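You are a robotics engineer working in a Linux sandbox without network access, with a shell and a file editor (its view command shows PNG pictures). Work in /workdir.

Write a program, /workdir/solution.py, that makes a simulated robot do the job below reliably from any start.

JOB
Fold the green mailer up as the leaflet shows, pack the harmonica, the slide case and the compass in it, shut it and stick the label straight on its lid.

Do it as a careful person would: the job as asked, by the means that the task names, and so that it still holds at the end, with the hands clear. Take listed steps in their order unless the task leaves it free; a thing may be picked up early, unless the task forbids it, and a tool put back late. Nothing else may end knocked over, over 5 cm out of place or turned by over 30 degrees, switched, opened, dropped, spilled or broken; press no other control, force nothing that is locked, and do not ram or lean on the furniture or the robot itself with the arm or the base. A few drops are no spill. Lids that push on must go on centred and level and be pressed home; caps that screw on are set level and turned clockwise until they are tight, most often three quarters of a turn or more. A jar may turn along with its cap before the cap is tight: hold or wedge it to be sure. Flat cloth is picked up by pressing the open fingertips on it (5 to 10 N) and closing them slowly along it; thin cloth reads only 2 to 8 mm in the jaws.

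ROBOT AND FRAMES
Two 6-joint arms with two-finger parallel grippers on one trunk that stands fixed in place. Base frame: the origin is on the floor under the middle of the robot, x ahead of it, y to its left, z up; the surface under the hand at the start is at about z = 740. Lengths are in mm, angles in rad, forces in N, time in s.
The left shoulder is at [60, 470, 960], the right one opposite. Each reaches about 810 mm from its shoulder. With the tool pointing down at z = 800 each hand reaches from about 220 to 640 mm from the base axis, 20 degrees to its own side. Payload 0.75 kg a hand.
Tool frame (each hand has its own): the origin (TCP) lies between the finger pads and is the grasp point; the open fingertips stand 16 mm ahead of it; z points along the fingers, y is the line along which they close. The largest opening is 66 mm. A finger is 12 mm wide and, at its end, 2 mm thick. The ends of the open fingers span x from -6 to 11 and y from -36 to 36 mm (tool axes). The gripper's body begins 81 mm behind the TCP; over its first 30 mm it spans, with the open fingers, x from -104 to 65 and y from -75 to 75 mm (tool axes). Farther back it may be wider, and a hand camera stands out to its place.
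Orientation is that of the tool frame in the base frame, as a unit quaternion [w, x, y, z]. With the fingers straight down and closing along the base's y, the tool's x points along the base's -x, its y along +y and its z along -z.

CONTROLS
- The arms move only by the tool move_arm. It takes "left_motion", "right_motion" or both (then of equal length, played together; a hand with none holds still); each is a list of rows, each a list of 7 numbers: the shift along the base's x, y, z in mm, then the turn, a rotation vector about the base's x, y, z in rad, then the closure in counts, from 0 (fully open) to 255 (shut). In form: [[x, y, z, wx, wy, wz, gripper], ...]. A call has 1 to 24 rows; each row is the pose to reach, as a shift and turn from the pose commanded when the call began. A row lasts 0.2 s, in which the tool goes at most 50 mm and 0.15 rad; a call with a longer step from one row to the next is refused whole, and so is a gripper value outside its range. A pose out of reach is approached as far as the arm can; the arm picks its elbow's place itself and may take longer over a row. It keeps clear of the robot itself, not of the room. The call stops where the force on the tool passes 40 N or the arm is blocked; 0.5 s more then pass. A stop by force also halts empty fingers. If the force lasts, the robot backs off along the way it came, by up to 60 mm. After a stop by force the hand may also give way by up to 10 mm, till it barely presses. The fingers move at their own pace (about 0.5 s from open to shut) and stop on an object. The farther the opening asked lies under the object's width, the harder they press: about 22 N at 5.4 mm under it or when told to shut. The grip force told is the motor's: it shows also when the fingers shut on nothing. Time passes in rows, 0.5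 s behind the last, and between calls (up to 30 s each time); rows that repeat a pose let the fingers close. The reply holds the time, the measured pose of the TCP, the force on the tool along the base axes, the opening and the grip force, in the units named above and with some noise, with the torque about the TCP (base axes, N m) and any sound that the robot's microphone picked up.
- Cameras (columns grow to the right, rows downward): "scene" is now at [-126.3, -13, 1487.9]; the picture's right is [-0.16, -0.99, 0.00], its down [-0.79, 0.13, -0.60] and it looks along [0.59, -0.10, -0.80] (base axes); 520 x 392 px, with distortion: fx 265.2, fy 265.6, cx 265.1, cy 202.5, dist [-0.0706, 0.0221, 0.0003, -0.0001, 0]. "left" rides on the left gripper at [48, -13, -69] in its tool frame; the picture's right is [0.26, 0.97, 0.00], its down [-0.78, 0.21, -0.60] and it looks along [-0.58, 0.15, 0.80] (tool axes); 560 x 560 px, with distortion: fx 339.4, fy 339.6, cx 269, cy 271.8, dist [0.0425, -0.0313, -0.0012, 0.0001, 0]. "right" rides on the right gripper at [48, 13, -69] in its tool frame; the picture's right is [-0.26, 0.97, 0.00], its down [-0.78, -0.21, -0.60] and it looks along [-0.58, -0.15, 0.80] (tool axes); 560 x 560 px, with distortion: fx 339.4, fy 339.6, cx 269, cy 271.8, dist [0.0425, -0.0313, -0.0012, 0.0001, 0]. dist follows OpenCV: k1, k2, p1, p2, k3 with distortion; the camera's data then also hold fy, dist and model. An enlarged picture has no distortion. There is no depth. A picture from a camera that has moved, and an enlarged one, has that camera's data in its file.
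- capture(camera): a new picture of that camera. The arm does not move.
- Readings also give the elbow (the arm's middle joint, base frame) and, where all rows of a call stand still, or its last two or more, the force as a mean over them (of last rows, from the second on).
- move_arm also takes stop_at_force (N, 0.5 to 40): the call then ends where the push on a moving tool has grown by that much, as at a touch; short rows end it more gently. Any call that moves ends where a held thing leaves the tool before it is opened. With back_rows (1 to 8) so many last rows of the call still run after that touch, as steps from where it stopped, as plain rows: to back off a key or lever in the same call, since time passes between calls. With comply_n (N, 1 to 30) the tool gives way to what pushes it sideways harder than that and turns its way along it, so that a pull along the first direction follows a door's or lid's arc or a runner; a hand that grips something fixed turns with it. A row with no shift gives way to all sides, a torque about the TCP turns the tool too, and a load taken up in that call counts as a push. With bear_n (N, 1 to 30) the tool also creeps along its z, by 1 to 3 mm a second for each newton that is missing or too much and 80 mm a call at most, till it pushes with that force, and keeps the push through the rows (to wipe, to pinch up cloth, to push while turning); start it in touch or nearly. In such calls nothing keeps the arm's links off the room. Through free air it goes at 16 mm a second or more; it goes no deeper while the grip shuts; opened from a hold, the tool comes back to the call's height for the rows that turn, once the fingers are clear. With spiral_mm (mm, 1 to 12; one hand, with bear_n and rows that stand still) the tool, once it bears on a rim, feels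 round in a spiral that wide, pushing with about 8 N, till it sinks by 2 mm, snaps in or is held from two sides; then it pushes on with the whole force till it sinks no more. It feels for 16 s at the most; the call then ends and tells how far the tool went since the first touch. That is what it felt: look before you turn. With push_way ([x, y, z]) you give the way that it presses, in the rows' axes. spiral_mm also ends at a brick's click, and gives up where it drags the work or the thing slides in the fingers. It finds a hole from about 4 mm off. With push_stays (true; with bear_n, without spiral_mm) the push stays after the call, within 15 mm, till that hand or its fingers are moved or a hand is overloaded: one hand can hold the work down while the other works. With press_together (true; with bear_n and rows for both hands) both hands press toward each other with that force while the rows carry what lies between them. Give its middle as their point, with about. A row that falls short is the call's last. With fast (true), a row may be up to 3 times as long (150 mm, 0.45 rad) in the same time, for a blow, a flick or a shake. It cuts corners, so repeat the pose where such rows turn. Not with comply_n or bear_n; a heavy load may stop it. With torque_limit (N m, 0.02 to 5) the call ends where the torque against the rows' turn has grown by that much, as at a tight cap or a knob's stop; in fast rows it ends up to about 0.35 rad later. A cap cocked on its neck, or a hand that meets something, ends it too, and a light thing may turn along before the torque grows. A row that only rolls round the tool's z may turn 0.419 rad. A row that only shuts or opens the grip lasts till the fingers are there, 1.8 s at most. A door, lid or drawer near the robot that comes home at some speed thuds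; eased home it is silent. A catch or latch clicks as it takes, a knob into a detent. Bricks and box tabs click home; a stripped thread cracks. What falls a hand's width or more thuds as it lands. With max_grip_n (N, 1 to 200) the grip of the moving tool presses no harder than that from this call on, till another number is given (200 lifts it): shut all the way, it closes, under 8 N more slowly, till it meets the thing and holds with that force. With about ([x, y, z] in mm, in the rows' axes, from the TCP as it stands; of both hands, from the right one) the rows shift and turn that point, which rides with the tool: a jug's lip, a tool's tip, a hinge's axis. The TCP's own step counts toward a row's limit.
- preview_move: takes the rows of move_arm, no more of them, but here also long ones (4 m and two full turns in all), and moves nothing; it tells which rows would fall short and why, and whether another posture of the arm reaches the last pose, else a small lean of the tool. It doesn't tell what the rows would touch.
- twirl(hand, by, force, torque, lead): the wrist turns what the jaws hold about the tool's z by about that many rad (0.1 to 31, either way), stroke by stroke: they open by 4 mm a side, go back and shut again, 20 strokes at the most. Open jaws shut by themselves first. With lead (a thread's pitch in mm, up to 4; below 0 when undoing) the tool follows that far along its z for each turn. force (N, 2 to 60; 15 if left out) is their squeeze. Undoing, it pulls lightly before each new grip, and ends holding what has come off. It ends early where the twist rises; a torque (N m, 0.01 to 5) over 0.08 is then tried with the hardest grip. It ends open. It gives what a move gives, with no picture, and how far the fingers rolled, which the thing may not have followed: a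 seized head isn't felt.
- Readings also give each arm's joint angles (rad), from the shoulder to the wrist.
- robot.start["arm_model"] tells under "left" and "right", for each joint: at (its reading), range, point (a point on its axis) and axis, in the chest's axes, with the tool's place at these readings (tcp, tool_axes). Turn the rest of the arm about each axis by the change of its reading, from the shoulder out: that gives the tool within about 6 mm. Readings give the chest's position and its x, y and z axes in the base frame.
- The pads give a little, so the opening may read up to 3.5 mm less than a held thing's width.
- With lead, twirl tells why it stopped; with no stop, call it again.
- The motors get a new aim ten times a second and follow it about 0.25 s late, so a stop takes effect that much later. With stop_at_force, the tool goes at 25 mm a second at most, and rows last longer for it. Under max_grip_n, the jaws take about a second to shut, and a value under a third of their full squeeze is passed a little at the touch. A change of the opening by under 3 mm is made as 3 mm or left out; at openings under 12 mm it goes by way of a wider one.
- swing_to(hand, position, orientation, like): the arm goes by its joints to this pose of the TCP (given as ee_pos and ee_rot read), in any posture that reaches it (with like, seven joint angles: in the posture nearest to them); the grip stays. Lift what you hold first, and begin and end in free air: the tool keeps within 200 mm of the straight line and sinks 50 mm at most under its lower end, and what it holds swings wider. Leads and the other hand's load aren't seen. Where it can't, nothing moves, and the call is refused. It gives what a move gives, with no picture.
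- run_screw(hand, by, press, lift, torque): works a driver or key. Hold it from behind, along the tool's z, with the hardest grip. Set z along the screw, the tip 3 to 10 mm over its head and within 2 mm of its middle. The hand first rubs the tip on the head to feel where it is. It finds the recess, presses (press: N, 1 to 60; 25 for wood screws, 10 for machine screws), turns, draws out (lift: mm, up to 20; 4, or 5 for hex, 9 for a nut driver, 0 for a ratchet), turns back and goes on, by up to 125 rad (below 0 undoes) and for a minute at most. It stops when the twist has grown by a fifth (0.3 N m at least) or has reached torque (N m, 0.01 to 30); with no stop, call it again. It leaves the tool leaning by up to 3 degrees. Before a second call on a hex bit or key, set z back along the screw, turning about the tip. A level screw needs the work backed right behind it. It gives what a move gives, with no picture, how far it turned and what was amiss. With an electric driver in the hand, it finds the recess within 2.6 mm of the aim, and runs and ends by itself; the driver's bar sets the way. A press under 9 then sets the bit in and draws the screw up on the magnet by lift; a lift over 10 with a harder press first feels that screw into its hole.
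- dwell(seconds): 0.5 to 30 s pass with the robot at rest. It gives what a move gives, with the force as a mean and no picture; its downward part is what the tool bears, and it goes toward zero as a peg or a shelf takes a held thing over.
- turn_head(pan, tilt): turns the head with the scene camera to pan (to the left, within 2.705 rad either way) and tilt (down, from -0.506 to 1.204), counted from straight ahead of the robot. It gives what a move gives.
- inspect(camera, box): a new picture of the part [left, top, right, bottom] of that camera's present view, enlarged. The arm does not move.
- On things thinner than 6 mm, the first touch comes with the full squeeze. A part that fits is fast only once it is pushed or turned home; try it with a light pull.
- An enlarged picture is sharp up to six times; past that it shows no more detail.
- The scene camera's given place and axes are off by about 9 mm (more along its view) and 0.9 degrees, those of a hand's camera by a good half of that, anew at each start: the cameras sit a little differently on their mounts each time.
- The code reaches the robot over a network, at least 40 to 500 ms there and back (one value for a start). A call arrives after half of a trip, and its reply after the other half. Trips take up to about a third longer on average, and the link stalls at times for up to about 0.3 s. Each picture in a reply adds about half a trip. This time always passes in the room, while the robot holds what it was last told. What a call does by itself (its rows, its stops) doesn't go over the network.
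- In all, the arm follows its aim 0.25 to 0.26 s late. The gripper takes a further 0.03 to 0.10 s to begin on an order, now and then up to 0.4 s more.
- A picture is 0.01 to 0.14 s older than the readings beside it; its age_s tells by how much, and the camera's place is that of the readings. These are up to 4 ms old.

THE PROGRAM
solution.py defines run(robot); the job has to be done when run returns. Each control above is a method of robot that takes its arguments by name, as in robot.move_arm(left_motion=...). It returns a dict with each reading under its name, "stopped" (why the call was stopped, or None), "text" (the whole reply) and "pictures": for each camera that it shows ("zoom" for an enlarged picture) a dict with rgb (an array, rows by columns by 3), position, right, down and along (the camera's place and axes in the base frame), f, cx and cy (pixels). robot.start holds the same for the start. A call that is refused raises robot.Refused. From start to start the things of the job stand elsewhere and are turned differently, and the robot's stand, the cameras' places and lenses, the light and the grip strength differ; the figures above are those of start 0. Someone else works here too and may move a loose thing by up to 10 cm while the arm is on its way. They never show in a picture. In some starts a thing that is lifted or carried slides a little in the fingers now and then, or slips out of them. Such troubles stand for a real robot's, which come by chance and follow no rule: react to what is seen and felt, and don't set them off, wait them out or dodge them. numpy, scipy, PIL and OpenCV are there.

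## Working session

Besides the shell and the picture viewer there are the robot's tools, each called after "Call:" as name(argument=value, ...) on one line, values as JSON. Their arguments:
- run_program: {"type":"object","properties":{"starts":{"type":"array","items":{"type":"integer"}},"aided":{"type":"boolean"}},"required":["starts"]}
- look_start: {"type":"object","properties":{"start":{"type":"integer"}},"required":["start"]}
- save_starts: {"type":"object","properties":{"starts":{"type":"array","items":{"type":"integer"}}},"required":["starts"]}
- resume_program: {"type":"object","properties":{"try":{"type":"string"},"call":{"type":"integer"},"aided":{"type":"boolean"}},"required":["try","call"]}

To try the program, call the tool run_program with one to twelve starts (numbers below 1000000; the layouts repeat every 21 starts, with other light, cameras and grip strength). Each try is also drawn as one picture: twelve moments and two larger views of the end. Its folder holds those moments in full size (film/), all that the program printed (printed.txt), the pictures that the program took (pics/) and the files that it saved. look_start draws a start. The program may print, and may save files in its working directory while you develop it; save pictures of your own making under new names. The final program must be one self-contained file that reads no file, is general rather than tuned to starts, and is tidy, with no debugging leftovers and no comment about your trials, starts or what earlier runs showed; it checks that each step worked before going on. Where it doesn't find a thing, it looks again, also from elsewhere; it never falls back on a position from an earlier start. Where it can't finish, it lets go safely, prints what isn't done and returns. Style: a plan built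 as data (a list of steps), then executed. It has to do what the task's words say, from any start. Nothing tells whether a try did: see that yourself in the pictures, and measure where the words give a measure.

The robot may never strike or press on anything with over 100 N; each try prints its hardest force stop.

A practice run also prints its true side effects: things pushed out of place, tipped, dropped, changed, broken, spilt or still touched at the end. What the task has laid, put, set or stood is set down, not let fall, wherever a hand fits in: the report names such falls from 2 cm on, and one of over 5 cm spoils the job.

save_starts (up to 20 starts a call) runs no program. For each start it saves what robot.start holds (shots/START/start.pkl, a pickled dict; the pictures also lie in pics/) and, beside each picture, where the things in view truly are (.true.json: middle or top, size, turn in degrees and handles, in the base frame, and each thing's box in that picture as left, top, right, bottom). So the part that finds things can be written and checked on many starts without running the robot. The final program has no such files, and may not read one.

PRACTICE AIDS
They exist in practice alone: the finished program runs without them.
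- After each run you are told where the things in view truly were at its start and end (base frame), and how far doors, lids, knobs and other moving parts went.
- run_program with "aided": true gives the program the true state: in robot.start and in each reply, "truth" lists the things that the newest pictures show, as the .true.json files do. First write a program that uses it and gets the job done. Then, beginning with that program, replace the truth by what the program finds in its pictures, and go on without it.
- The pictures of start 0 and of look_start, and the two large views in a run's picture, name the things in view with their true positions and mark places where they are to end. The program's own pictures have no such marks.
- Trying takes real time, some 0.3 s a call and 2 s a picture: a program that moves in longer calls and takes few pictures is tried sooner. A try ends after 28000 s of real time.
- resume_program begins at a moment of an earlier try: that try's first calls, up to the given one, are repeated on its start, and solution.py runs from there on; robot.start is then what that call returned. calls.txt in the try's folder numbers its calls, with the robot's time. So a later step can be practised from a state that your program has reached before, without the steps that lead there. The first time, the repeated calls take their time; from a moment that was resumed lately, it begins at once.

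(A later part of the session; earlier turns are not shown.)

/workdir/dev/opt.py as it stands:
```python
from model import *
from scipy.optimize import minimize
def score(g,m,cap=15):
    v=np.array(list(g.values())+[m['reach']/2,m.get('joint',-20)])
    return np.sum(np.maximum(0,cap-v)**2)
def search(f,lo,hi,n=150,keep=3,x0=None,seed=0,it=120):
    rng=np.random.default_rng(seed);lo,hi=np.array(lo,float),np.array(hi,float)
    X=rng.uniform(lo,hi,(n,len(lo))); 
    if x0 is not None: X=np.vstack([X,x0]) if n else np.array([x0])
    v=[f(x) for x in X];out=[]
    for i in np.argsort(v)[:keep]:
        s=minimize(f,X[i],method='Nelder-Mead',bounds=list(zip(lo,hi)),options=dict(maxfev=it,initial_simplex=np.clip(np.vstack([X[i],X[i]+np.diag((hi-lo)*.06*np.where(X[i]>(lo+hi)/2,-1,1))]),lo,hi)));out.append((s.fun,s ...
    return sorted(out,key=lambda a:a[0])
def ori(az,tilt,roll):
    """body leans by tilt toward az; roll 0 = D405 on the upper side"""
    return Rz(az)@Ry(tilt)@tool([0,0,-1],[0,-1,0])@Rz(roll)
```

```bash
cd /workdir; cat dev/steps.py
```

```text
from core import *
from model import frames,on
from opt import ori
Z=np.array([0,0,1.])
def cnt(w): return None if w is None else int(round(255*(1-min(w,66)/66)))
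def wp(g,p,R,w=None,F=(0,0,0)): return (W(g,*p),BR(g)@R,cnt(w),BR(g)@np.array(F,float))
def mv(g,h,*way,**kw): return g.go({h:[wp(g,*w) for w in way]},**kw)
def fly(g,h,p,R,flip=False): return g.swing(h,W(g,*p),BR(g)@R,flip)
def here(g,h): return B(g,g.goal[h][0]),BR(g).T@g.goal[h][1]
def shift(g,h,d,w=None,**kw):
    p,R=here(g,h); return mv(g,h,(p+d,R,w),**kw)
def wait(g,t): g.note(g.robot.dwell(seconds=t),'dwell')
def say(g,tag,*hs):
    print(g.n,tag,g.angles(),*['| %s w%.0f/%.0f e%s f%s'%(h[0],g.r[h+'_width'],g.r[h+'_grasp_force'],BR(g).T@g.err(h),(BR(g).T@g.r[h+'_ft_force']).round().astype(int)) for h in hs])
def park(g,h):
    s=-SIDE[h]; fly(g,h,(s*260,-20,200),ori(90-90*s,25,0))
def hold(g,h,xy,R,force=20,high=90):
    p=np.r_[xy,2.8+6*abs(R[2,0])+2*abs(R[2,1])]
    fly(g,h,p+Z*high,R); mv(g,h,(p+Z*high*.7,R,0),(p+Z*6,R),v=25)
    mv(g,h,(p,R),(p,R,0,-Z*force),v=3)
def unhold(g,h,high=90):
    p,R=here(g,h); mv(g,h,(p,R),(p+Z*high,R),v=25)
def brace(g,h,F): p,R=here(g,h); mv(g,h,(p,R,0,F))
def see(g,h):
    c=g.cap(h); f=fitcam(c,g.box,rads=(12,6,3,3))
    if f is not None: print('cam err deg',np.degrees(f['d'][:3]),'mm',f['d'][3:],'at tip',BR(g).T@(rv(f['d'][:3])@(g.tip(h)[0]-c['position'])+c['position']+f['d'][3:]-g.tip(h)[0]))
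def spat(out,lean,flip=1):
    """open gripper leaning outward, lower finger as a spatula, D405 to the back"""
    out=np.array([*out,0.]); t=np.radians(lean); return tool(-out*np.sin(t)-Z*np.cos(t),out*np.sign(out[0])*flip)
def low(R): return -R[:,1]*np.sign(R[2,1])
def edgelift(g,h,hinge,out,r,top,R,push=6,need=1,high=70):
    o=np.array([*out,0.]); c=np.r_[hinge,1.4]; f=R[:,1]*np.sign(R[:,1]@o)*33; side=6*abs(R[2,0])
    def P(th,dr=0,fr=0,ft=0,dn=-1,dz=0):
        t=np.radians(th); e=o*np.cos(t)+Z*np.sin(t); n=Z*np.cos(t)-o*np.sin(t)
        return (c+(r+dr)*e+Z*(dz+side)+dn*n-f,R,66,-fr*e+ft*n)
    fly(g,h,*P(0,8,dz=high)[:2]); mv(g,h,P(0,8,dz=high*.7),P(0,5,dz=5),v=25); g.settle([h])
    mv(g,h,P(0,3,0,-3),P(0,0,push+1,-3),v=2.5); say(g,'edge',h)
    mv(g,h,*[P(t,0,push,need) for t in np.linspace(0,top,int(top/8)+1)],v=4); say(g,'lift',h)
    return P
def front(g):
    h='right'; R=Ry(10)@Rx(5)@ori(0,0,180)
    hold(g,'left',(-3,19),ori(148,38,150),18); brace(g,'left',(0,-5,-18)); sync(g)
    P=edgelift(g,h,(30,-56.5),(0,-1),58.8,40,R,push=11,need=3)
    brace(g,'left',(0,-2,-18))
    mv(g,h,P(48,-1,4,4,-3),*[P(t,-8,0,4,-3) for t in np.linspace(60,138,9)],v=8); say(g,'top',h); wait(g,18); say(g,'held',h)
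    mv(g,h,*[P(t,-6,dn=-3) for t in np.linspace(130,70,5)],v=10); shift(g,h,Z*50); say(g,'rel',h)
    unhold(g,'left')
def corner(th,al,be,w,grip=None,x=86,r=43,F=(0,0,0),dz=0,lag=0):
    Rw,t=frames({'B':th})['B']; a,b=np.radians([al,be])
    R=Rx(-lag)@Rw@tool(-np.array([np.cos(b)*np.cos(a),np.cos(b)*np.sin(a),np.sin(b)]),[0,0,1])
    return Rw@[x,56.5+r,1.4 if w<4 else 0]+t+R@[0,w/2,0]+Z*dz,R,w if grip is None else grip,Rw@F
def back(g):
    h='right'; P=corner
    park(g,h); hold(g,'left',(0,20),ori(258,28,170),18); sync(g)
    E=edgelift(g,h,(95,82),(1,0),53,62,spat((1,0),10,-1)); wait(g,6)
    mv(g,h,E(62),E(62,12),E(60,40,dz=50),v=12); say(g,'ear',h)
    fly(g,h,*P(0,0,30,66,x=190,r=35,dz=110)[:2],flip=True); sync(g)
    mv(g,h,P(0,0,30,66,x=160,r=35,dz=30),P(0,0,30,66,x=145,r=38,dz=5),v=20); g.settle([h])
    mv(g,h,P(0,0,30,66,x=110,r=40,dz=3),P(4,0,30,66,x=98,F=(-3,0,1)),v=6); say(g,'under',h)
    mv(g,h,P(20,0,28,60,x=96,F=(-2,0,5)),P(65,10,16,45,x=96,F=(-2,0,5)),v=6,w=.06); say(g,'65',h); wait(g,5)
    mv(g,h,P(22,0,22,45,x=100),v=8,w=.08)
    back2(g)
def back2(g):
    h='right'; P=corner; X=82
    mv(g,h,P(22,0,22,45,x=X,r=41),v=8,w=.08); say(g,'in',h)
    mv(g,h,P(45,6,20,40,x=X,F=(0,0,2)),P(60,15,14,35,x=X,F=(0,0,2)),P(75,26,6,28,x=X,F=(0,0,3)),P(85,34,0,22,x=X,F=(0,0,3)),v=6,w=.06); say(g,'85',h); g.look(W(g,60,50,40),150)
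    def Q(th,D): return (*P(th,34,-6*(th-85)/60,0,0,x=X,lag=max(0,th-125)*.5)[:3],-Z*D)
    mv(g,h,Q(85,0),hold=4,max_grip_n=22); say(g,'pinch',h)
    mv(g,h,Q(85,8))
    unhold(g,'left',70); say(g,'unhold',h); park(g,'left')
    mv(g,h,*[Q(t,np.interp(t,(120,146),(8,13))) for t in np.linspace(85,146,8)],v=6,w=.06); say(g,'top',h); g.look(W(g,0,0,60),220)
    wait(g,20); say(g,'held',h)
    mv(g,h,*[Q(t,5) for t in np.linspace(140,88,5)],Q(87,0),v=6,w=.06); say(g,'ret',h)
    mv(g,h,(*Q(87,0)[:2],30),hold=1); p,R=here(g,h); mv(g,h,(p-R[:,2]*90,R)); say(g,'off',h)
def peek(g,tag=''):
    g.look(W(g,0,10,50),200); print(g.n,tag,g.angles())
def drag(g,pose,pts=((-125,-10),(125,-10)),force=8):
    Rs=dict(left=ori(180,25,-90),right=ori(0,25,90)); P={h:np.r_[xy,4] for h,xy in zip(HANDS,pts)}
    for h in HANDS: fly(g,h,P[h]+Z*90,Rs[h])
    g.go({h:[wp(g,P[h]+Z*60,Rs[h],0),wp(g,P[h]+Z*6,Rs[h])] for h in HANDS},v=25)
    g.go({h:[wp(g,P[h],Rs[h]),wp(g,P[h],Rs[h],0,-Z*force)] for h in HANDS},v=3)
    a=g.box.copy(); way={h:[] for h in HANDS}; d=np.array(pose)-a; push=BR(g).T@np.r_[unit(d[:2]),0]*force*.35
    for t in np.linspace(0,1,6):
        g.box=a+d*t
        for h in HANDS: way[h].append(wp(g,P[h],Rs[h],0,-Z*force+push))
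    g.go(way,v=8)
    g.go({h:[wp(g,P[h],Rs[h]),wp(g,P[h]+Z*90,Rs[h])] for h in HANDS},v=25); sync(g); say(g,'drag')
M=np.diag([-1.,1,1]); MT=np.diag([1.,-1,1])
def side(s,p,R,w=None,F=(0,0,0)):
    return (np.array(p,float),R,w,np.array(F,float)) if s>0 else (M@p,M@R@MT,w,M@F)
def hands(s): return ('right','left') if s>0 else ('left','right')
def holdin(g,s,force=14):
    p,R,*_=side(s,(-24,9,0),ori(240,20,148)); hold(g,hands(s)[1],p[:2],R,force,110)
def ear(g,s,sy,top=137):
    h=hands(s)[0]; k='rbe' if sy>0 else 'rfe'
    def P(a,e=36,dn=-4,d=(0,0,0)):
        az=(-14 if sy>0 else 3)+sy*(30 if sy>0 else 17)*(135-a)/145
        return side(s,on({'B':82,'F':83,k:a},k,95+e,sy*(56.5+28),dn)+d,ori(az,55 if sy>0 else 45,0),0)
    fly(g,h,*P(-10,45,-14,(45,0,80))[:2]); mv(g,h,P(-10,45,-14,(35,0,45)),P(-10,42,-14),v=25)
    mv(g,h,*[P(a) for a in np.linspace(0,top,10)],v=9); peek(g,'ear top'); say(g,'',h); wait(g,16)
    mv(g,h,*[P(a) for a in np.linspace(top,80,4)],P(70,36,-14),P(70,36,-14,(45,0,60)),v=14); peek(g,'ear done')
def ears(g,s):
    park(g,hands(s)[0]); holdin(g,s); sync(g); ear(g,s,1); ear(g,s,-1); unhold(g,hands(s)[1],110)
def raise_side(g,s):
    h=hands(s)[0]
    R=side(s,Z,spat((1,0),10,-1))[1]
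    E=edgelift(g,h,(s*160,0),(s,0),60.5,80,R,push=5); peek(g); wait(g,8)
    mv(g,h,E(80),E(78,12),E(70,30,dz=30),v=12); peek(g,'inner')
    def P(x,z,lam,w=66,F=(0,0,0),y=-8):
        R=spat((1,0),lam,-1); return side(s,np.array([x,y,z])-low(R)*w/2,R,w,F)
    def arc(th,lam,r=62,F=2):
        t=np.radians(th); return P(98.2+r*np.cos(t)+2*np.sin(t),1.4+r*np.sin(t)-2*np.cos(t),lam,F=(-F*np.sin(t),0,F*np.cos(t)))
    mv(g,h,P(235,60,40),P(215,12,50),v=20); g.settle([h]); mv(g,h,P(172,8,50),arc(10,50,68),v=8); peek(g,'under')
    mv(g,h,arc(25,50,62),arc(40,48,56),arc(55,44,52),arc(70,38,48),arc(82,35,45),arc(92,35,45,3),v=7); peek(g,'up'); say(g,'',h); wait(g,10)
    mv(g,h,arc(70,38,45),arc(45,48,45,0),P(175,20,52),P(215,34,60),v=12); peek(g,'out')
def roll(g,s):
    h=hands(s)[0]
    def P(x,z,lam,w=66,F=(0,0,0),y=-12,grip=None):
        R=spat((1,0),lam,-1); u=R@[0,1,0]*np.sign(R[0,1]); return side(s,np.array([x,y,z])-u*w/2,R,w if grip is None else grip,F)
    I=(-3,0,0)
    mv(g,h,P(200,32,60),P(140,32,60),P(100,32,60,66,I),v=10); peek(g,'60'); say(g,'',h)
    mv(g,h,P(100,32,48,63,I),P(100,32,35,58,I),v=5,w=.06); peek(g,'35')
    mv(g,h,P(100,32,25,52,I),P(100,32,15,45,I),P(100,32,7,39,I),P(100,31,0,33,I),v=4,w=.05); peek(g,'0'); say(g,'',h)
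    mv(g,h,P(100,30,0,22,I),v=2); peek(g,'w22'); say(g,'',h)
    mv(g,h,P(100,30,0,10,I,grip=0),v=2,hold=3,max_grip_n=22); peek(g,'shut'); say(g,'',h)
def ang(g,k):
    n={'F':'front wall','B':'back wall','lfe':'left front ear','rfe':'right front ear','lbe':'left back ear','rbe':'right back ear','ro':'right outer wall','rt':'right wall top','ri':'right inner wall','lo':'left outer wall','lt':'left wall top','li':'left inner wall','L':'lid','lw':'left lid wing','rw':'right lid wing','T':'tuck flap'}[k]
    return g.T[n]['now']
def upright(g,s,sy,e0=79,a0=79):
    h=hands(s)[0]; k='rbe' if sy>0 else 'rfe'; wl='B' if sy>0 else 'F'
    def P(a,w,up=0,F=0):
        A={wl:a,k:e0}; R=Rz(sy*(e0-90))@ori(-90,8,180)
        return side(s,on(A,k,95+33,sy*(56.5+38))+Z*up,R,w,(0,0,-F))
    fly(g,h,*P(a0,0,80)[:2]); mv(g,h,P(a0,36,50),P(a0,36),v=20)
    mv(g,h,P(a0,0),hold=3,max_grip_n=15); mv(g,h,P(92,0,0,8),v=3); say(g,'up',h); peek(g)
    mv(g,h,P(88,0),v=4); mv(g,h,P(88,30),hold=1); mv(g,h,P(88,30,70),v=25); peek(g,'rel')
def side2(g,s):
    h=hands(s)[0]
    R=side(s,Z,spat((1,0),10,-1))[1]
    E=edgelift(g,h,(s*160,0),(s,0),60.5,80,R,push=5); wait(g,5)
    mv(g,h,E(80),E(78,12),E(70,30,dz=30),v=12)
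    def P(x,z,lam,w=66,F=(0,0,0),y=-8,grip=None):
        R=spat((1,0),lam,-1); u=R@[0,1,0]*np.sign(R[0,1]); return side(s,np.array([x,y,z])-u*w/2,R,w if grip is None else grip,F)
    def arc(th,lam,r=62,F=2):
        t=np.radians(th); return P(98.2+r*np.cos(t)+3*np.sin(t),1.4+r*np.sin(t)-3*np.cos(t),lam,F=(-F*np.sin(t),0,F*np.cos(t)))
    mv(g,h,P(235,60,40),P(215,12,50),v=20); g.settle([h]); mv(g,h,P(172,8,50),arc(10,52,68),v=8)
    mv(g,h,arc(25,56,58),arc(40,60,48),v=7); peek(g,'40')
    mv(g,h,arc(55,62,42),arc(70,64,36),v=7); peek(g,'70')
    mv(g,h,arc(82,64,34),arc(90,62,32),v=5); peek(g,'90')
    I=(-2,0,0)
    mv(g,h,P(101,32,48,63,I),P(101,32,35,58,I),v=5,w=.06); peek(g,'35')
    mv(g,h,P(101,32,25,52,I),P(101,32,15,45,I),v=4,w=.05); peek(g,'15'); say(g,'',h)
    mv(g,h,P(101,32,7,39,I),P(101,31,0,33,I),v=4,w=.05); peek(g,'0'); say(g,'',h)
    mv(g,h,P(100,30,0,22,I),v=2); peek(g,'w22'); say(g,'',h)
    mv(g,h,P(100,30,0,10,I,grip=0),v=2,hold=3,max_grip_n=22); peek(g,'shut'); say(g,'',h)
def prefold(g,s):
    h=hands(s)[0]
    def O(x,z,lam,F=(0,0,0)):
        R=spat((1,0),lam,-1); u=R@[0,1,0]*np.sign(R[0,1]); return side(s,np.array([x,0,z])-u*33,R,66,F)
    E=edgelift(g,h,(s*160,0),(s,0),60.5,72,side(s,Z,spat((1,0),10,-1))[1],push=5)
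    mv(g,h,O(162,66,16,(-3,0,0)),O(140,70,22,(-3,0,0)),v=5); peek(g,'pre'); wait(g,5)
    mv(g,h,O(175,66,16),O(205,66,10),O(215,110,10),v=14); peek(g,'pre off')
def U(s,x,z,lam,w,F=(0,0,0),y=-8,grip=None,outer=False):
    R=spat((1,0),lam,-1); u=R@[0,1,0]*np.sign(R[0,1]); return side(s,np.array([x,y,z])+u*w/2*(-1 if outer else 1),R,w if grip is None else grip,F)
def side3(g,s):
    h=hands(s)[0]; I=(-2,0,0)
    mv(g,h,U(s,250,90,35,0),U(s,225,30,45,0),v=20)
    mv(g,h,U(s,192,33,46,0,I),U(s,171,55,52,10,I),U(s,147,70,56,35,I),v=8); peek(g,'a')
    mv(g,h,U(s,125,77,58,58,I),U(s,99,82,58,60,I),v=8); peek(g,'b')
    def L(x,z,lam,w,F=I,grip=None): return U(s,x,z,lam,w,F,grip=grip,outer=True)
    mv(g,h,L(112,34,56,60),L(101,34,52,60),v=6); peek(g,'c')
    mv(g,h,L(101,34,35,56),v=5,w=.06); peek(g,'35')
    mv(g,h,L(101,33,25,51),L(101,32,15,45),v=4,w=.05); peek(g,'15'); say(g,'',h)
    mv(g,h,L(101,32,7,39),L(101,31,0,33),v=4,w=.05); peek(g,'0'); say(g,'',h)
    mv(g,h,L(100,30,0,22),v=2); peek(g,'w22'); say(g,'',h)
    mv(g,h,L(100,30,0,10,grip=0),v=2,hold=3,max_grip_n=15); peek(g,'shut'); say(g,'',h)
def sweep(g,s):
    h=hands(s)[0]
    def O(ro,ph,d=64.3,dn=-1,fr=0,ft=0,lam=10,w=66,dz=0):
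        a,t=np.radians([ro,ro+ph]); e=np.array([np.cos(t),0,np.sin(t)]); n=np.array([-np.sin(t),0,np.cos(t)])
        p=np.array([98.2+58*np.cos(a),0,1.4+58*np.sin(a)+dz])+d*e+dn*n
        return U(s,p[0],p[2],lam,w,-fr*e+ft*n,y=0,outer=True)
    fly(g,h,*O(0,0,72,dz=70)[:2]); mv(g,h,O(0,0,72,dz=50),O(0,0,69,dz=5),v=25); g.settle([h])
    mv(g,h,O(0,0,67,ft=-3),O(0,0,fr=6,ft=-3),v=2.5); say(g,'edge',h)
    mv(g,h,O(1,3,fr=5,ft=1),O(3,11,fr=5,ft=1),O(6,20,fr=5,ft=1),O(10,30,fr=4,ft=1),O(15,38,fr=4,ft=1),v=5); peek(g,'15/38')
    mv(g,h,O(22,45,62,-2,3,2),O(30,52,60,-2,1,2,12,55),O(39,58,58,-2,0,2,14,45),v=6); peek(g,'39/58')
    mv(g,h,O(48,64,57,-2,0,2,16,35),O(62,72,56,-2,0,2,20,25),O(76,76,55,-2,0,2,25,20),v=7); peek(g,'76/76'); say(g,'',h); wait(g,8)
    mv(g,h,O(60,60,55,-3,0,0,25,20),O(42,42,55,-5,0,0,25,20),O(36,30,55,-20,0,0,30,20),v=14); peek(g,'off')
def roll2(g,s):
    h=hands(s)[0]; I=(-2,0,0)
    def L(x,z,lam,w,F=I,grip=None): return U(s,x,z,lam,w,F,grip=grip,outer=True)
    mv(g,h,U(s,215,80,45,30),U(s,205,65,54,64),v=20); sync(g)
    mv(g,h,U(s,165,68,55,66,I),U(s,135,78,56,66,I),U(s,105,82,56,66,I),v=9); peek(g,'b')
    mv(g,h,L(101,28,54,64),v=6); peek(g,'c')
    mv(g,h,L(101,30,35,58),v=5,w=.06); peek(g,'35')
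    mv(g,h,L(101,31,25,52),L(101,32,15,45),v=4,w=.05); peek(g,'15'); say(g,'',h)
    mv(g,h,L(101,32,7,39),L(101,31,0,33),v=4,w=.05); peek(g,'0'); say(g,'',h)
    mv(g,h,L(100,30,0,22),v=2); peek(g,'w22'); say(g,'',h)
    mv(g,h,L(100,30,0,10,grip=0),v=2,hold=3,max_grip_n=15); peek(g,'shut'); say(g,'',h)
def V(s,x,z,lam,w,F=(0,0,0),y=0,grip=None,outer=False,fw=10):
    R=Rx(fw)@spat((1,0),lam,1); u=R@[0,1,0]*np.sign(R[0,1]); return side(s,np.array([x,y,z])+u*w/2*(-1 if outer else 1),R,w if grip is None else grip,F)
def roll3(g,s):
    h,o=hands(s); I=(-2,0,0)
    def L(x,z,lam,w,F=I,grip=None): return V(s,x,z,lam,w,F,grip=grip,outer=True)
    fly(g,h,*V(s,210,130,12,40)[:2]); sync(g)
    mv(g,h,V(s,210,110,12,40),V(s,205,65,12,40),v=20)
    mv(g,h,V(s,165,70,14,50,I),V(s,135,80,17,60,I),V(s,105,83,20,66,I),v=9); peek(g,'b')
    mv(g,h,V(s,80,80,22,66,I),V(s,64,72,22,62,I),v=6); peek(g,'c')
    mv(g,h,V(s,61,60,20,54,I),L(101,37,16,42),v=5); peek(g,'d'); say(g,'',h)
    mv(g,h,L(101,34,8,36),L(101,30,2,30),v=4,w=.05); peek(g,'0'); say(g,'',h)
    mv(g,h,L(100,24,0,20,(0,0,-2)),v=2); peek(g,'w20'); say(g,'',h)
    mv(g,h,L(100,22,0,10,(0,0,-4),grip=0),v=2,hold=3,max_grip_n=15); peek(g,'shut'); say(g,'',h)
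    mv(g,h,L(100,22,0,10,(0,0,-8),grip=0),v=2,hold=5,max_grip_n=200); peek(g,'hard'); say(g,'',h)
def EP(s,z,w,F=0,x=-88):
    return side(s,(x,0,z),ori(180,65,0),w,(0,0,-F))
def roll4(g,s):
    h,o=hands(s); I=(-2,0,0)
    def L(x,z,lam,w,F=I,grip=None): return V(s,x,z,lam,w,F,grip=grip,outer=True)
    unhold(g,o,100); sync(g); fly(g,o,*EP(s,120,0)[:2]); mv(g,o,EP(s,110,66),EP(s,72,66),v=20)
    mv(g,o,EP(s,62,66),EP(s,60,66,8),v=3); say(g,'on ears',o,h); peek(g)
    mv(g,o,EP(s,51,36,8),v=1.5); say(g,'closed',o,h); peek(g)
    mv(g,h,L(101,34,8,36),L(101,30,2,30),v=4,w=.05); peek(g,'0'); say(g,'',h)
    mv(g,h,L(100,24,0,20,(0,0,-2)),v=2); peek(g,'w20'); say(g,'',h)
    mv(g,h,L(100,22,0,10,(0,0,-4),grip=0),v=2,hold=3,max_grip_n=15); peek(g,'shut'); say(g,'',h)
    mv(g,h,L(100,22,0,10,(0,0,-8),grip=0),v=2,hold=5,max_grip_n=200); peek(g,'hard'); say(g,'',h)
def roll5(g,s):
    h,o=hands(s); I=(-2,0,0)
    def L(x,z,lam,w,F=I,grip=None): return V(s,x,z,lam,w,F,grip=grip,outer=True)
    mv(g,h,L(101,28,10,46),L(101,20,4,42),L(101,13,2,35),v=4,w=.05); peek(g,'35'); say(g,'',h)
    mv(g,h,L(100,14,0,24,(0,0,0)),v=2); peek(g,'w24'); say(g,'',h)
    mv(g,h,L(100,15,0,14,(0,0,0),grip=0),v=2,hold=5,max_grip_n=200); peek(g,'shut'); say(g,'',h)
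    mv(g,h,L(100,17,0,10,(0,0,4),grip=0),v=2,hold=5); peek(g,'up'); say(g,'',h)
def grab(g,s,z=42):
    """the other hand pinches the finished wall opposite to side s"""
    o=hands(s)[1]
    def P(z,w,F=(0,0,0),grip=None): return side(-s,(95,0,z),Rx(8)@spat((1,0),-2.5,1),w,F)
    fly(g,o,*P(130,0)[:2]); mv(g,o,P(110,40),P(z,40),v=25); g.settle([o])
    mv(g,o,P(z,0),hold=4,max_grip_n=20); say(g,'grab',o)
    return P
def carry(g,h,pose,F=(0,0,-2)):
    p,R=here(g,h); a=g.box.copy(); d=np.array(pose)-a; way=[]
    for t in np.linspace(0,1,5):
        g.box=a+d*t; way.append(wp(g,p,R,None,F))
    g.go({h:way},v=20)
def sweep2(g,s):
    h=hands(s)[0]
    def O(ro,ph,d=64.3,dn=-1,fr=0,ft=0,lam=10,w=66,dz=0):
        a,t=np.radians([ro,ro+ph]); e=np.array([np.cos(t),0,np.sin(t)]); n=np.array([-np.sin(t),0,np.cos(t)])
        p=np.array([98.2+58*np.cos(a),0,1.4+58*np.sin(a)+dz])+d*e+dn*n
        return V(s,p[0],p[2],lam,w,-fr*e+ft*n,y=0,outer=True,fw=np.interp(ro,(15,60),(0,12)))
    fly(g,h,*O(0,0,72,dz=70)[:2]); mv(g,h,O(0,0,72,dz=50),O(0,0,72,dz=6),v=25)
    mv(g,h,O(0,0,72),O(0,0,72,ft=-5),v=2.5); say(g,'table',h)
    mv2(g,h,O(0,0,70,fr=2,ft=-3),O(0,0,fr=12,ft=-3),v=2.5); say(g,'edge',h,hands(s)[1])
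    mv2(g,h,O(0,0,fr=12,ft=1),v=2.5); say(g,'edge',h); peek(g)
    mv2(g,h,O(1,3,fr=11,ft=2),O(3,11,fr=10,ft=1),v=4); say(g,'3/11',h); peek(g)
    mv2(g,h,O(6,20,fr=9,ft=1),O(10,30,fr=7,ft=1),O(15,38,fr=6,ft=1),v=5); peek(g,'15/38')
    if ang(g,'rl'[s<0]+'t')<10: raise RuntimeError('not lifted')
    mv2(g,h,O(22,45,62,-2,3,2),O(30,52,60,-2,1,2,12,55),O(39,58,58,-2,0,2,14,45),v=6); peek(g,'39/58')
    mv2(g,h,O(48,64,57,-2,0,2,16,35),O(62,72,56,-2,0,2,20,25),O(76,76,55,-2,0,2,25,20),v=7); peek(g,'76/76'); say(g,'',h); wait(g,8)
    mv(g,h,O(60,60,55,-3,0,0,25,20),O(42,42,55,-5,0,0,25,20),O(36,30,55,-20,0,0,25,20),v=14); peek(g,'off')
def roll6(g,s):
    h,o=hands(s); I=(-2,0,0)
    def L(x,z,lam,w,F=I,grip=None): return V(s,x,z,lam,w,F,grip=grip,outer=True)
    mv(g,h,V(s,215,75,16,30),V(s,205,65,12,40),v=20); sync(g)
    mv(g,h,V(s,165,70,14,50,I),V(s,135,80,17,60,I),V(s,105,83,20,66,I),v=9); peek(g,'b')
    mv(g,h,V(s,80,80,22,66,I),V(s,64,72,22,62,I),v=6); peek(g,'c')
    mv(g,h,V(s,61,60,20,54,I),L(101,37,16,48),v=5); peek(g,'d'); say(g,'',h)
    mv(g,h,L(101,28,10,46),L(101,20,6,42),L(101,13,5,35),v=4,w=.05); peek(g,'35'); say(g,'',h)
    mv(g,h,L(100,14,5,24,(0,0,0)),v=2); peek(g,'w24')
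    mv(g,h,L(100,16,5,12,(0,0,0),grip=0),v=2,hold=5,max_grip_n=200); peek(g,'shut'); say(g,'',h)
    mv(g,h,L(100,16,5,10,(0,0,-8),0),hold=2); peek(g,'down')
    for lam in (-2,-8,-14):
        r=mv(g,h,L(100,16,lam,10,(0,0,-8),0),hold=1,w=.03); say(g,'roll %d'%lam,h); peek(g)
def refold(g,s):
    h=hands(s)[0]
    def P(x,z,w,F=0): return side(s,(x,0,z),ori(0,65,0),w,(-F,0,0))
    fly(g,h,*P(150,110,0)[:2]); mv(g,h,P(145,80,54),P(135,30,54),v=25)
    mv(g,h,P(100,29,50,2),P(75,28,50,3),P(54,28,55,3),v=7); peek(g,'refold'); say(g,'',h); wait(g,16)
    mv(g,h,P(80,29,52),P(115,30,50),P(150,90,50),v=14); peek(g,'refolded')
def mv2(g,h,*way,**kw):
    o=HANDS[h=='left']; p,R=here(g,o); Fz=g.F[o][2]
    return g.go({h:[wp(g,*w) for w in way],o:[wp(g,p,R,None,(-.8*w[3][0],-.8*w[3][1],Fz)) for w in way]},**kw)
def pry(g,h,hinge,out,r,top,R,push=12,need=1,high=70,dwell=4):
    o=np.array([*out,0.]); c=np.r_[hinge,1.4]; f=R[:,1]*np.sign(R[:,1]@o)*33; side=6*abs(R[2,0])
    def P(th,dr=0,fr=0,ft=0,dn=-1,dz=0):
        t=np.radians(th); e=o*np.cos(t)+Z*np.sin(t); n=Z*np.cos(t)-o*np.sin(t)
        return (c+(r+dr)*e+Z*(dz+side)+dn*n-f,R,66,-fr*e+ft*n)
    fly(g,h,*P(0,8,dz=high)[:2]); mv(g,h,P(0,8,dz=high*.7),P(0,8,dz=6),v=25)
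    mv(g,h,P(0,8),P(0,8,0,-5),v=2.5); say(g,'table',h)
    mv2(g,h,P(0,6,2,-4),P(0,0,push,-4),v=2.5); say(g,'edge',h)
    mv2(g,h,*[P(t,0,np.interp(t,(0,40),(push,push*.75)),need) for t in np.linspace(0,top,int(top/8)+1)],v=5); say(g,'lift',h); peek(g)
    wait(g,dwell)
    mv2(g,h,P(top*.7,0,4),P(top*.5,4),P(top*.4,14),v=10); peek(g,'pried')
def sweep3(g,s):
    h=hands(s)[0]
    def O(ro,ph,d=64.3,dn=-1,fr=0,ft=0,lam=10,w=66,dz=0):
        a,t=np.radians([ro,ro+ph]); e=np.array([np.cos(t),0,np.sin(t)]); n=np.array([-np.sin(t),0,np.cos(t)])
        p=np.array([98.2+58*np.cos(a),0,1.4+58*np.sin(a)+dz])+d*e+dn*n
        return V(s,p[0],p[2],lam,w,-fr*e+ft*n,y=0,outer=True,fw=np.interp(ro,(15,60),(0,12)))
    pry(g,h,(s*159.6,0),(s,0),61,70,O(0,0)[1])
    mv(g,h,O(0,20,76,dz=-10),O(0,24,65,dz=-9),v=8)
    mv2(g,h,O(2,30,62,fr=3,ft=1,dz=-8),O(8,36,61,fr=3,ft=2,dz=-7),O(15,40,60,-2,2,2,dz=-5),v=5); peek(g,'15/40')
    mv2(g,h,O(22,45,59,-2,2,2,dz=-3),O(30,52,58,-2,1,2,12,55),O(39,58,57,-2,0,2,14,45),v=6); peek(g,'39/58')
    mv2(g,h,O(48,64,56,-2,0,2,16,35),O(62,72,55,-2,0,2,20,25),O(76,76,55,-2,0,2,25,20),v=7); peek(g,'76/76'); say(g,'',h); wait(g,8)
    if ang(g,'rl'[s<0]+'o')<30: raise RuntimeError('not lifted')
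    mv(g,h,O(60,60,55,-3,0,0,25,20),O(42,42,55,-5,0,0,25,20),O(36,30,55,-20,0,0,25,20),v=14); peek(g,'off')
def both(g,ways,**kw): return g.go({h:[wp(g,*w) for w in way] for h,way in ways.items()},**kw)
def SA(s,z,lam,w,F=(0,0,0),x=101): return U(s,x,z,lam,w,F,y=14,outer=True)
def straddle(g,s):
    h,o=hands(s); I=(-2,0,0)
    def P(x,z,lam,w,F=I): return U(s,x,z,lam,w,F,y=14)
    fly(g,h,*P(225,130,54,0)[:2]); sync(g)
    mv(g,h,P(220,110,54,64,(0,0,0)),P(205,68,54,64,(0,0,0)),v=20)
    mv2(g,h,P(165,70,55,66),P(135,78,56,66),P(105,82,57,66),v=9); peek(g,'b')
    mv2(g,h,SA(s,27,60,66,I),v=6); peek(g,'c')
    mv2(g,h,SA(s,25,62,52,I),SA(s,23,62,38,I),SA(s,23,62,38,(-2,0,-8)),v=4); peek(g,'d'); say(g,'',h)
def SB(s,th,F=0,dn=3.5,d=46,y=-12):
    t=np.radians(th); e=np.array([-np.cos(t),0,-np.sin(t)]); n=np.array([-np.sin(t),0,np.cos(t)])
    return side(s,np.array([92,y,61.5])+d*e+dn*n,Rx(8)@spat((1,0),-29,1),0,-F*n)
def tuck(g,s):
    h,o=hands(s)
    fly(g,o,*SB(s,0,dn=70)[:2]); peek(g); sync(g)
    mv(g,o,SB(s,0,dn=20),SB(s,10),v=15); mv(g,o,SB(s,30,1),SB(s,45,2),SB(s,60,2),v=6); peek(g,'60'); say(g,'',o,h)
    both(g,{o:[SB(s,68,4),SB(s,80,10),SB(s,90,14)],h:[SA(s,24,62,42,(-4,0,0)),SA(s,24,62,44,(-9,0,0)),SA(s,24,62,44,(-13,0,0))]},v=3); peek(g,'90'); say(g,'',o,h)
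    for F in (6,12,18,24,30):
        r=both(g,{o:[SB(s,90,7)],h:[SA(s,23,62,38,(-7,0,-F))]},v=3,hold=1); say(g,'press %d'%F,o,h); peek(g)
        if 'click' in r['text']: break
def SA(s,z,lam,w,F=(0,0,0),x=101): return U(s,x,z,lam,w,F,y=0,outer=True)
def straddle(g,s):
    h,o=hands(s); I=(-2,0,0)
    def P(x,z,lam,w,F=I): return U(s,x,z,lam,w,F,y=0)
    fly(g,h,*P(225,130,54,0)[:2]); sync(g)
    mv(g,h,P(220,110,54,64,(0,0,0)),P(205,68,54,64,(0,0,0)),v=20)
    mv2(g,h,P(165,70,55,66),P(135,78,56,66),P(105,82,57,66),v=9); peek(g,'b')
    mv2(g,h,SA(s,27,60,66,I),v=6); peek(g,'c')
    mv2(g,h,SA(s,25,60,52,I),SA(s,23,60,42,I),v=4); peek(g,'d'); wait(g,8)
    mv2(g,h,SA(s,40,60,42,I),SA(s,54,60,22,I),v=4); peek(g,'e'); say(g,'',h)
    clamp(g,s)
def clamp(g,s):
    h,o=hands(s)
    mv2(g,h,SA(s,58,60,13,(-4,0,0)),SA(s,55,60,10,(-4,0,-10)),v=4); peek(g,'f'); say(g,'',h)
def SB(s,th,F=0,dn=3.5,d=46,y=0,down=0):
    t=np.radians(th); e=np.array([-np.cos(t),0,-np.sin(t)]); n=np.array([-np.sin(t),0,np.cos(t)])
    c=[np.interp(th,(40,90),(96,92)),y,np.interp(th,(40,90),(65,62))]
    return side(s,np.array(c)+d*e+dn*n,Rx(12)@spat((1,0),-29,1),0,-F*n-Z*down)
def tuck(g,s):
    h,o=hands(s)
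    fly(g,o,*SB(s,0,dn=70)[:2]); peek(g); sync(g)
    mv(g,o,SB(s,-10,dn=20),SB(s,0),v=15); mv(g,o,SB(s,15,1),SB(s,30,1),SB(s,45,2),v=6); peek(g,'45'); say(g,'',o,h)
    for th,F in ((60,3),(75,5),(90,8)):
        both(g,{o:[SB(s,th,F)],h:[SA(s,53,60,10,(-3-F*.8,0,-10))]},v=3); peek(g,str(th)); say(g,'',o,h)
    for F in (16,22,28,33):
        r=both(g,{o:[SB(s,90,8,d=48,down=6)],h:[SA(s,51,60,10,(-9,0,-F))]},v=3,hold=1); say(g,'press %d'%F,o,h); peek(g)
        if 'click' in r['text']: break
def WP(s,a,e=34,dn=-4,d=(0,0,0),F=0):
    az=-16+32*(150-a)/160; n=frames({'B':90,'rw':a})['rw'][0][:,2]
    return side(s,on({'B':90,'rw':a},'rw',87+e,160,dn)+d,ori(az,55,0),0,F*n-F*.5*frames({'B':90,'rw':a})['rw'][0][:,0]*(a<60))
def wing(g,s,top=150):
    h=hands(s)[0]
    fly(g,h,*WP(s,-10,45,-14,(110,-20,60))[:2]); mv(g,h,WP(s,-10,45,-14,(40,0,30)),WP(s,-10,36,-14),v=25)
    for k in range(3):
        mv2(g,h,*[WP(s,a,F=3) for a in np.linspace(k*top/3,(k+1)*top/3,4)],v=9); peek(g,'wing'); say(g,'',h)
    wait(g,16)
    mv(g,h,*[WP(s,a) for a in np.linspace(top,90,4)],WP(s,80,34,-14),WP(s,80,34,-14,(55,0,40)),v=14); peek(g,'wing done')
def margin(g,h,p,R):
    q,d=ik(h,p-R@TIP,R)
    return -99 if q is None else min(np.degrees(np.minimum(q[0]-LO,HI-q[0]).min()),(595-d)/2)
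def pack(g,name,p,R0,tilt,tilt0,width,turns):
    h='right'; g.zoom('scene',[270,110,470,260]); t=g.T[name]; c=np.array([*t['centre'][:2],748+6.]); Rp=Rx(tilt)@R0
    Rs=[Rz(t['yaw']+a)@Rx(tilt0)@R0 for a in turns]; R=max(Rs,key=lambda R:min(margin(g,h,c+Z*z,R) for z in (0,90)))
    g.swing(h,c+Z*110,R); g.go({h:[(c+Z*80,R,0),(c+Z*30,R,0)]},v=25); g.settle([h]); g.go({h:(c,R,0)},v=10); g.settle([h])
    g.go({h:(c,R,255)},hold=3,max_grip_n=12); say(g,'pick',h)
    g.go({h:(c+Z*130,R,255)},v=25); p=np.array(p,float); up=-Rp[:,2]
    fly(g,h,p+up*125+[230,0,20],Rp); mv(g,h,(p+up*125,Rp),v=40); mv(g,h,(p+up*15,Rp),v=15); g.settle([h]); peek(g); mv(g,h,(p,Rp),v=5); say(g,'down',h)
    mv(g,h,(p,Rp,width+6),hold=2); mv(g,h,(p+up*125,Rp),v=20); mv(g,h,(p+up*125+[230,0,20],Rp),v=40); peek(g); print(name,B(g,g.T[name]['centre']),g.T[name]['yaw'],g.T[name]['tilt'])
RH=tool([0,0,-1],[0,-1,0]); RC=spat((1,0),0,1)
def packall(g):
    pack(g,'harmonica',(0,30,16),RH,30,0,27,(0,180))
    pack(g,'slide case',(-30,-12,10),RC,10,10,54,(0,90,180,270))
    pack(g,'compass',(34,-12,10),RC,10,10,50,range(0,360,30))
RT=Rx(12)@spat((1,0),0,1)
def hold2(g,h,xy=(0,-6),F=22):
    s=-SIDE[h]; R=side(s,Z,RT)[1]; p=np.r_[xy,4]
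    mv(g,h,(p+[0,-45,130],R,66),(p+[0,-2,10],R),v=25); mv(g,h,(p,R),(p,R,66,-Z*F),v=3)
def unhold2(g,h):
    s=-SIDE[h]; p,R=here(g,h); mv(g,h,(p,R),(p+[0,-45,130],R),(np.array([s*250,-70,170]),R),v=35)
def enter2(g,h):
    s=-SIDE[h]; R=side(s,Z,RT)[1]; fly(g,h,(s*270,-70,170),R)
def FP(ph,w,L=0,r=14,F=0):
    Rw,t=frames({'B':90,'L':L,'T':ph})['T']
    return (Rw@[0,224.5+r,1.4]+t,Rw@Rx(-90)@RH,w,-Z*F)
def flap(g,top=112):
    h='right'; p,R,*_=FP(0,40)
    fly(g,h,(270,-40,270),R); mv(g,h,(p+Z*75,R,40),v=40); mv(g,h,FP(0,40),v=15); g.settle([h]); peek(g,'over')
    mv(g,h,FP(0,0),hold=4,max_grip_n=22); say(g,'pinch',h); mv(g,h,FP(0,0,F=6))
    for k in range(3): mv(g,h,*[FP(a,0,F=6) for a in np.linspace(k*top/3,(k+1)*top/3,4)],v=6,w=.06); peek(g,'flap'); say(g,'',h)
    wait(g,16); mv(g,h,*[FP(a,0,F=4) for a in np.linspace(top,70,5)],FP(68,0),v=6,w=.08); mv(g,h,FP(68,24),hold=1)
    mv(g,h,FP(68,24,r=70),v=20); peek(g,'flap done')
def VH(L,ph,a=25,r=28,gap=0,tilt=None,w=None,F=0):
    A={'B':90,'L':L,'T':ph}; b=on(A,'L',0,224.5-a,-1.4-gap); f=on(A,'T',0,224.5+r,-1.4)
    if tilt is None: tilt=np.degrees(np.arctan2(b[2]-f[2],b[1]-f[1])); w=np.linalg.norm(b-f)
    R=Rx(tilt)@RH; u=Rx(tilt)@[0,1,0]
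    return (b-u*w/2,R,w,R[:,2]*F)
def pin(g,s,F=10):
    h=hands(s)[0]
    fly(g,h,*SA(s,150,60,10,x=230)[:2]); mv(g,h,SA(s,80,60,10,x=125),SA(s,60,60,10,x=104),v=20); g.settle([h]); mv(g,h,SA(s,55,60,10,x=99),SA(s,52,60,10,(0,0,-F),x=99),v=3); say(g,'pin',h)
def shut(g):
    h='right'; p,R,*_=VH(0,60,gap=6,tilt=0,w=66)
    mv(g,h,(p+[0,-60,110],R,66),(p+Z*80,R,66),v=30); mv(g,h,(p,R),v=15)
    mv(g,h,*[VH(L,60,tilt=0,w=66) for L in np.linspace(0,40,5)],v=8); peek(g,'40'); say(g,'',h)
    mv(g,h,VH(44,62,r=36),VH(46,80,r=32,F=2),v=5); peek(g,'80'); say(g,'',h)
    mv(g,h,VH(48,100,r=30,F=3),VH(50,115,F=3),v=4); peek(g,'115'); say(g,'',h)
    mv(g,h,VH(60,115,F=3),VH(70,112,F=3),v=4); peek(g,'in'); say(g,'',h)
    mv(g,h,VH(73,105,tilt=35,w=55),VH(76,100,tilt=10,w=66),v=5); peek(g,'76'); say(g,'',h)
    mv(g,h,VH(90,90,tilt=10,w=66),VH(90,90,tilt=10,w=66,F=10),v=4); peek(g,'shut'); say(g,'',h); wait(g,15)
    shift(g,h,Z*70,v=10); peek(g,'free'); wait(g,10); peek(g)
```

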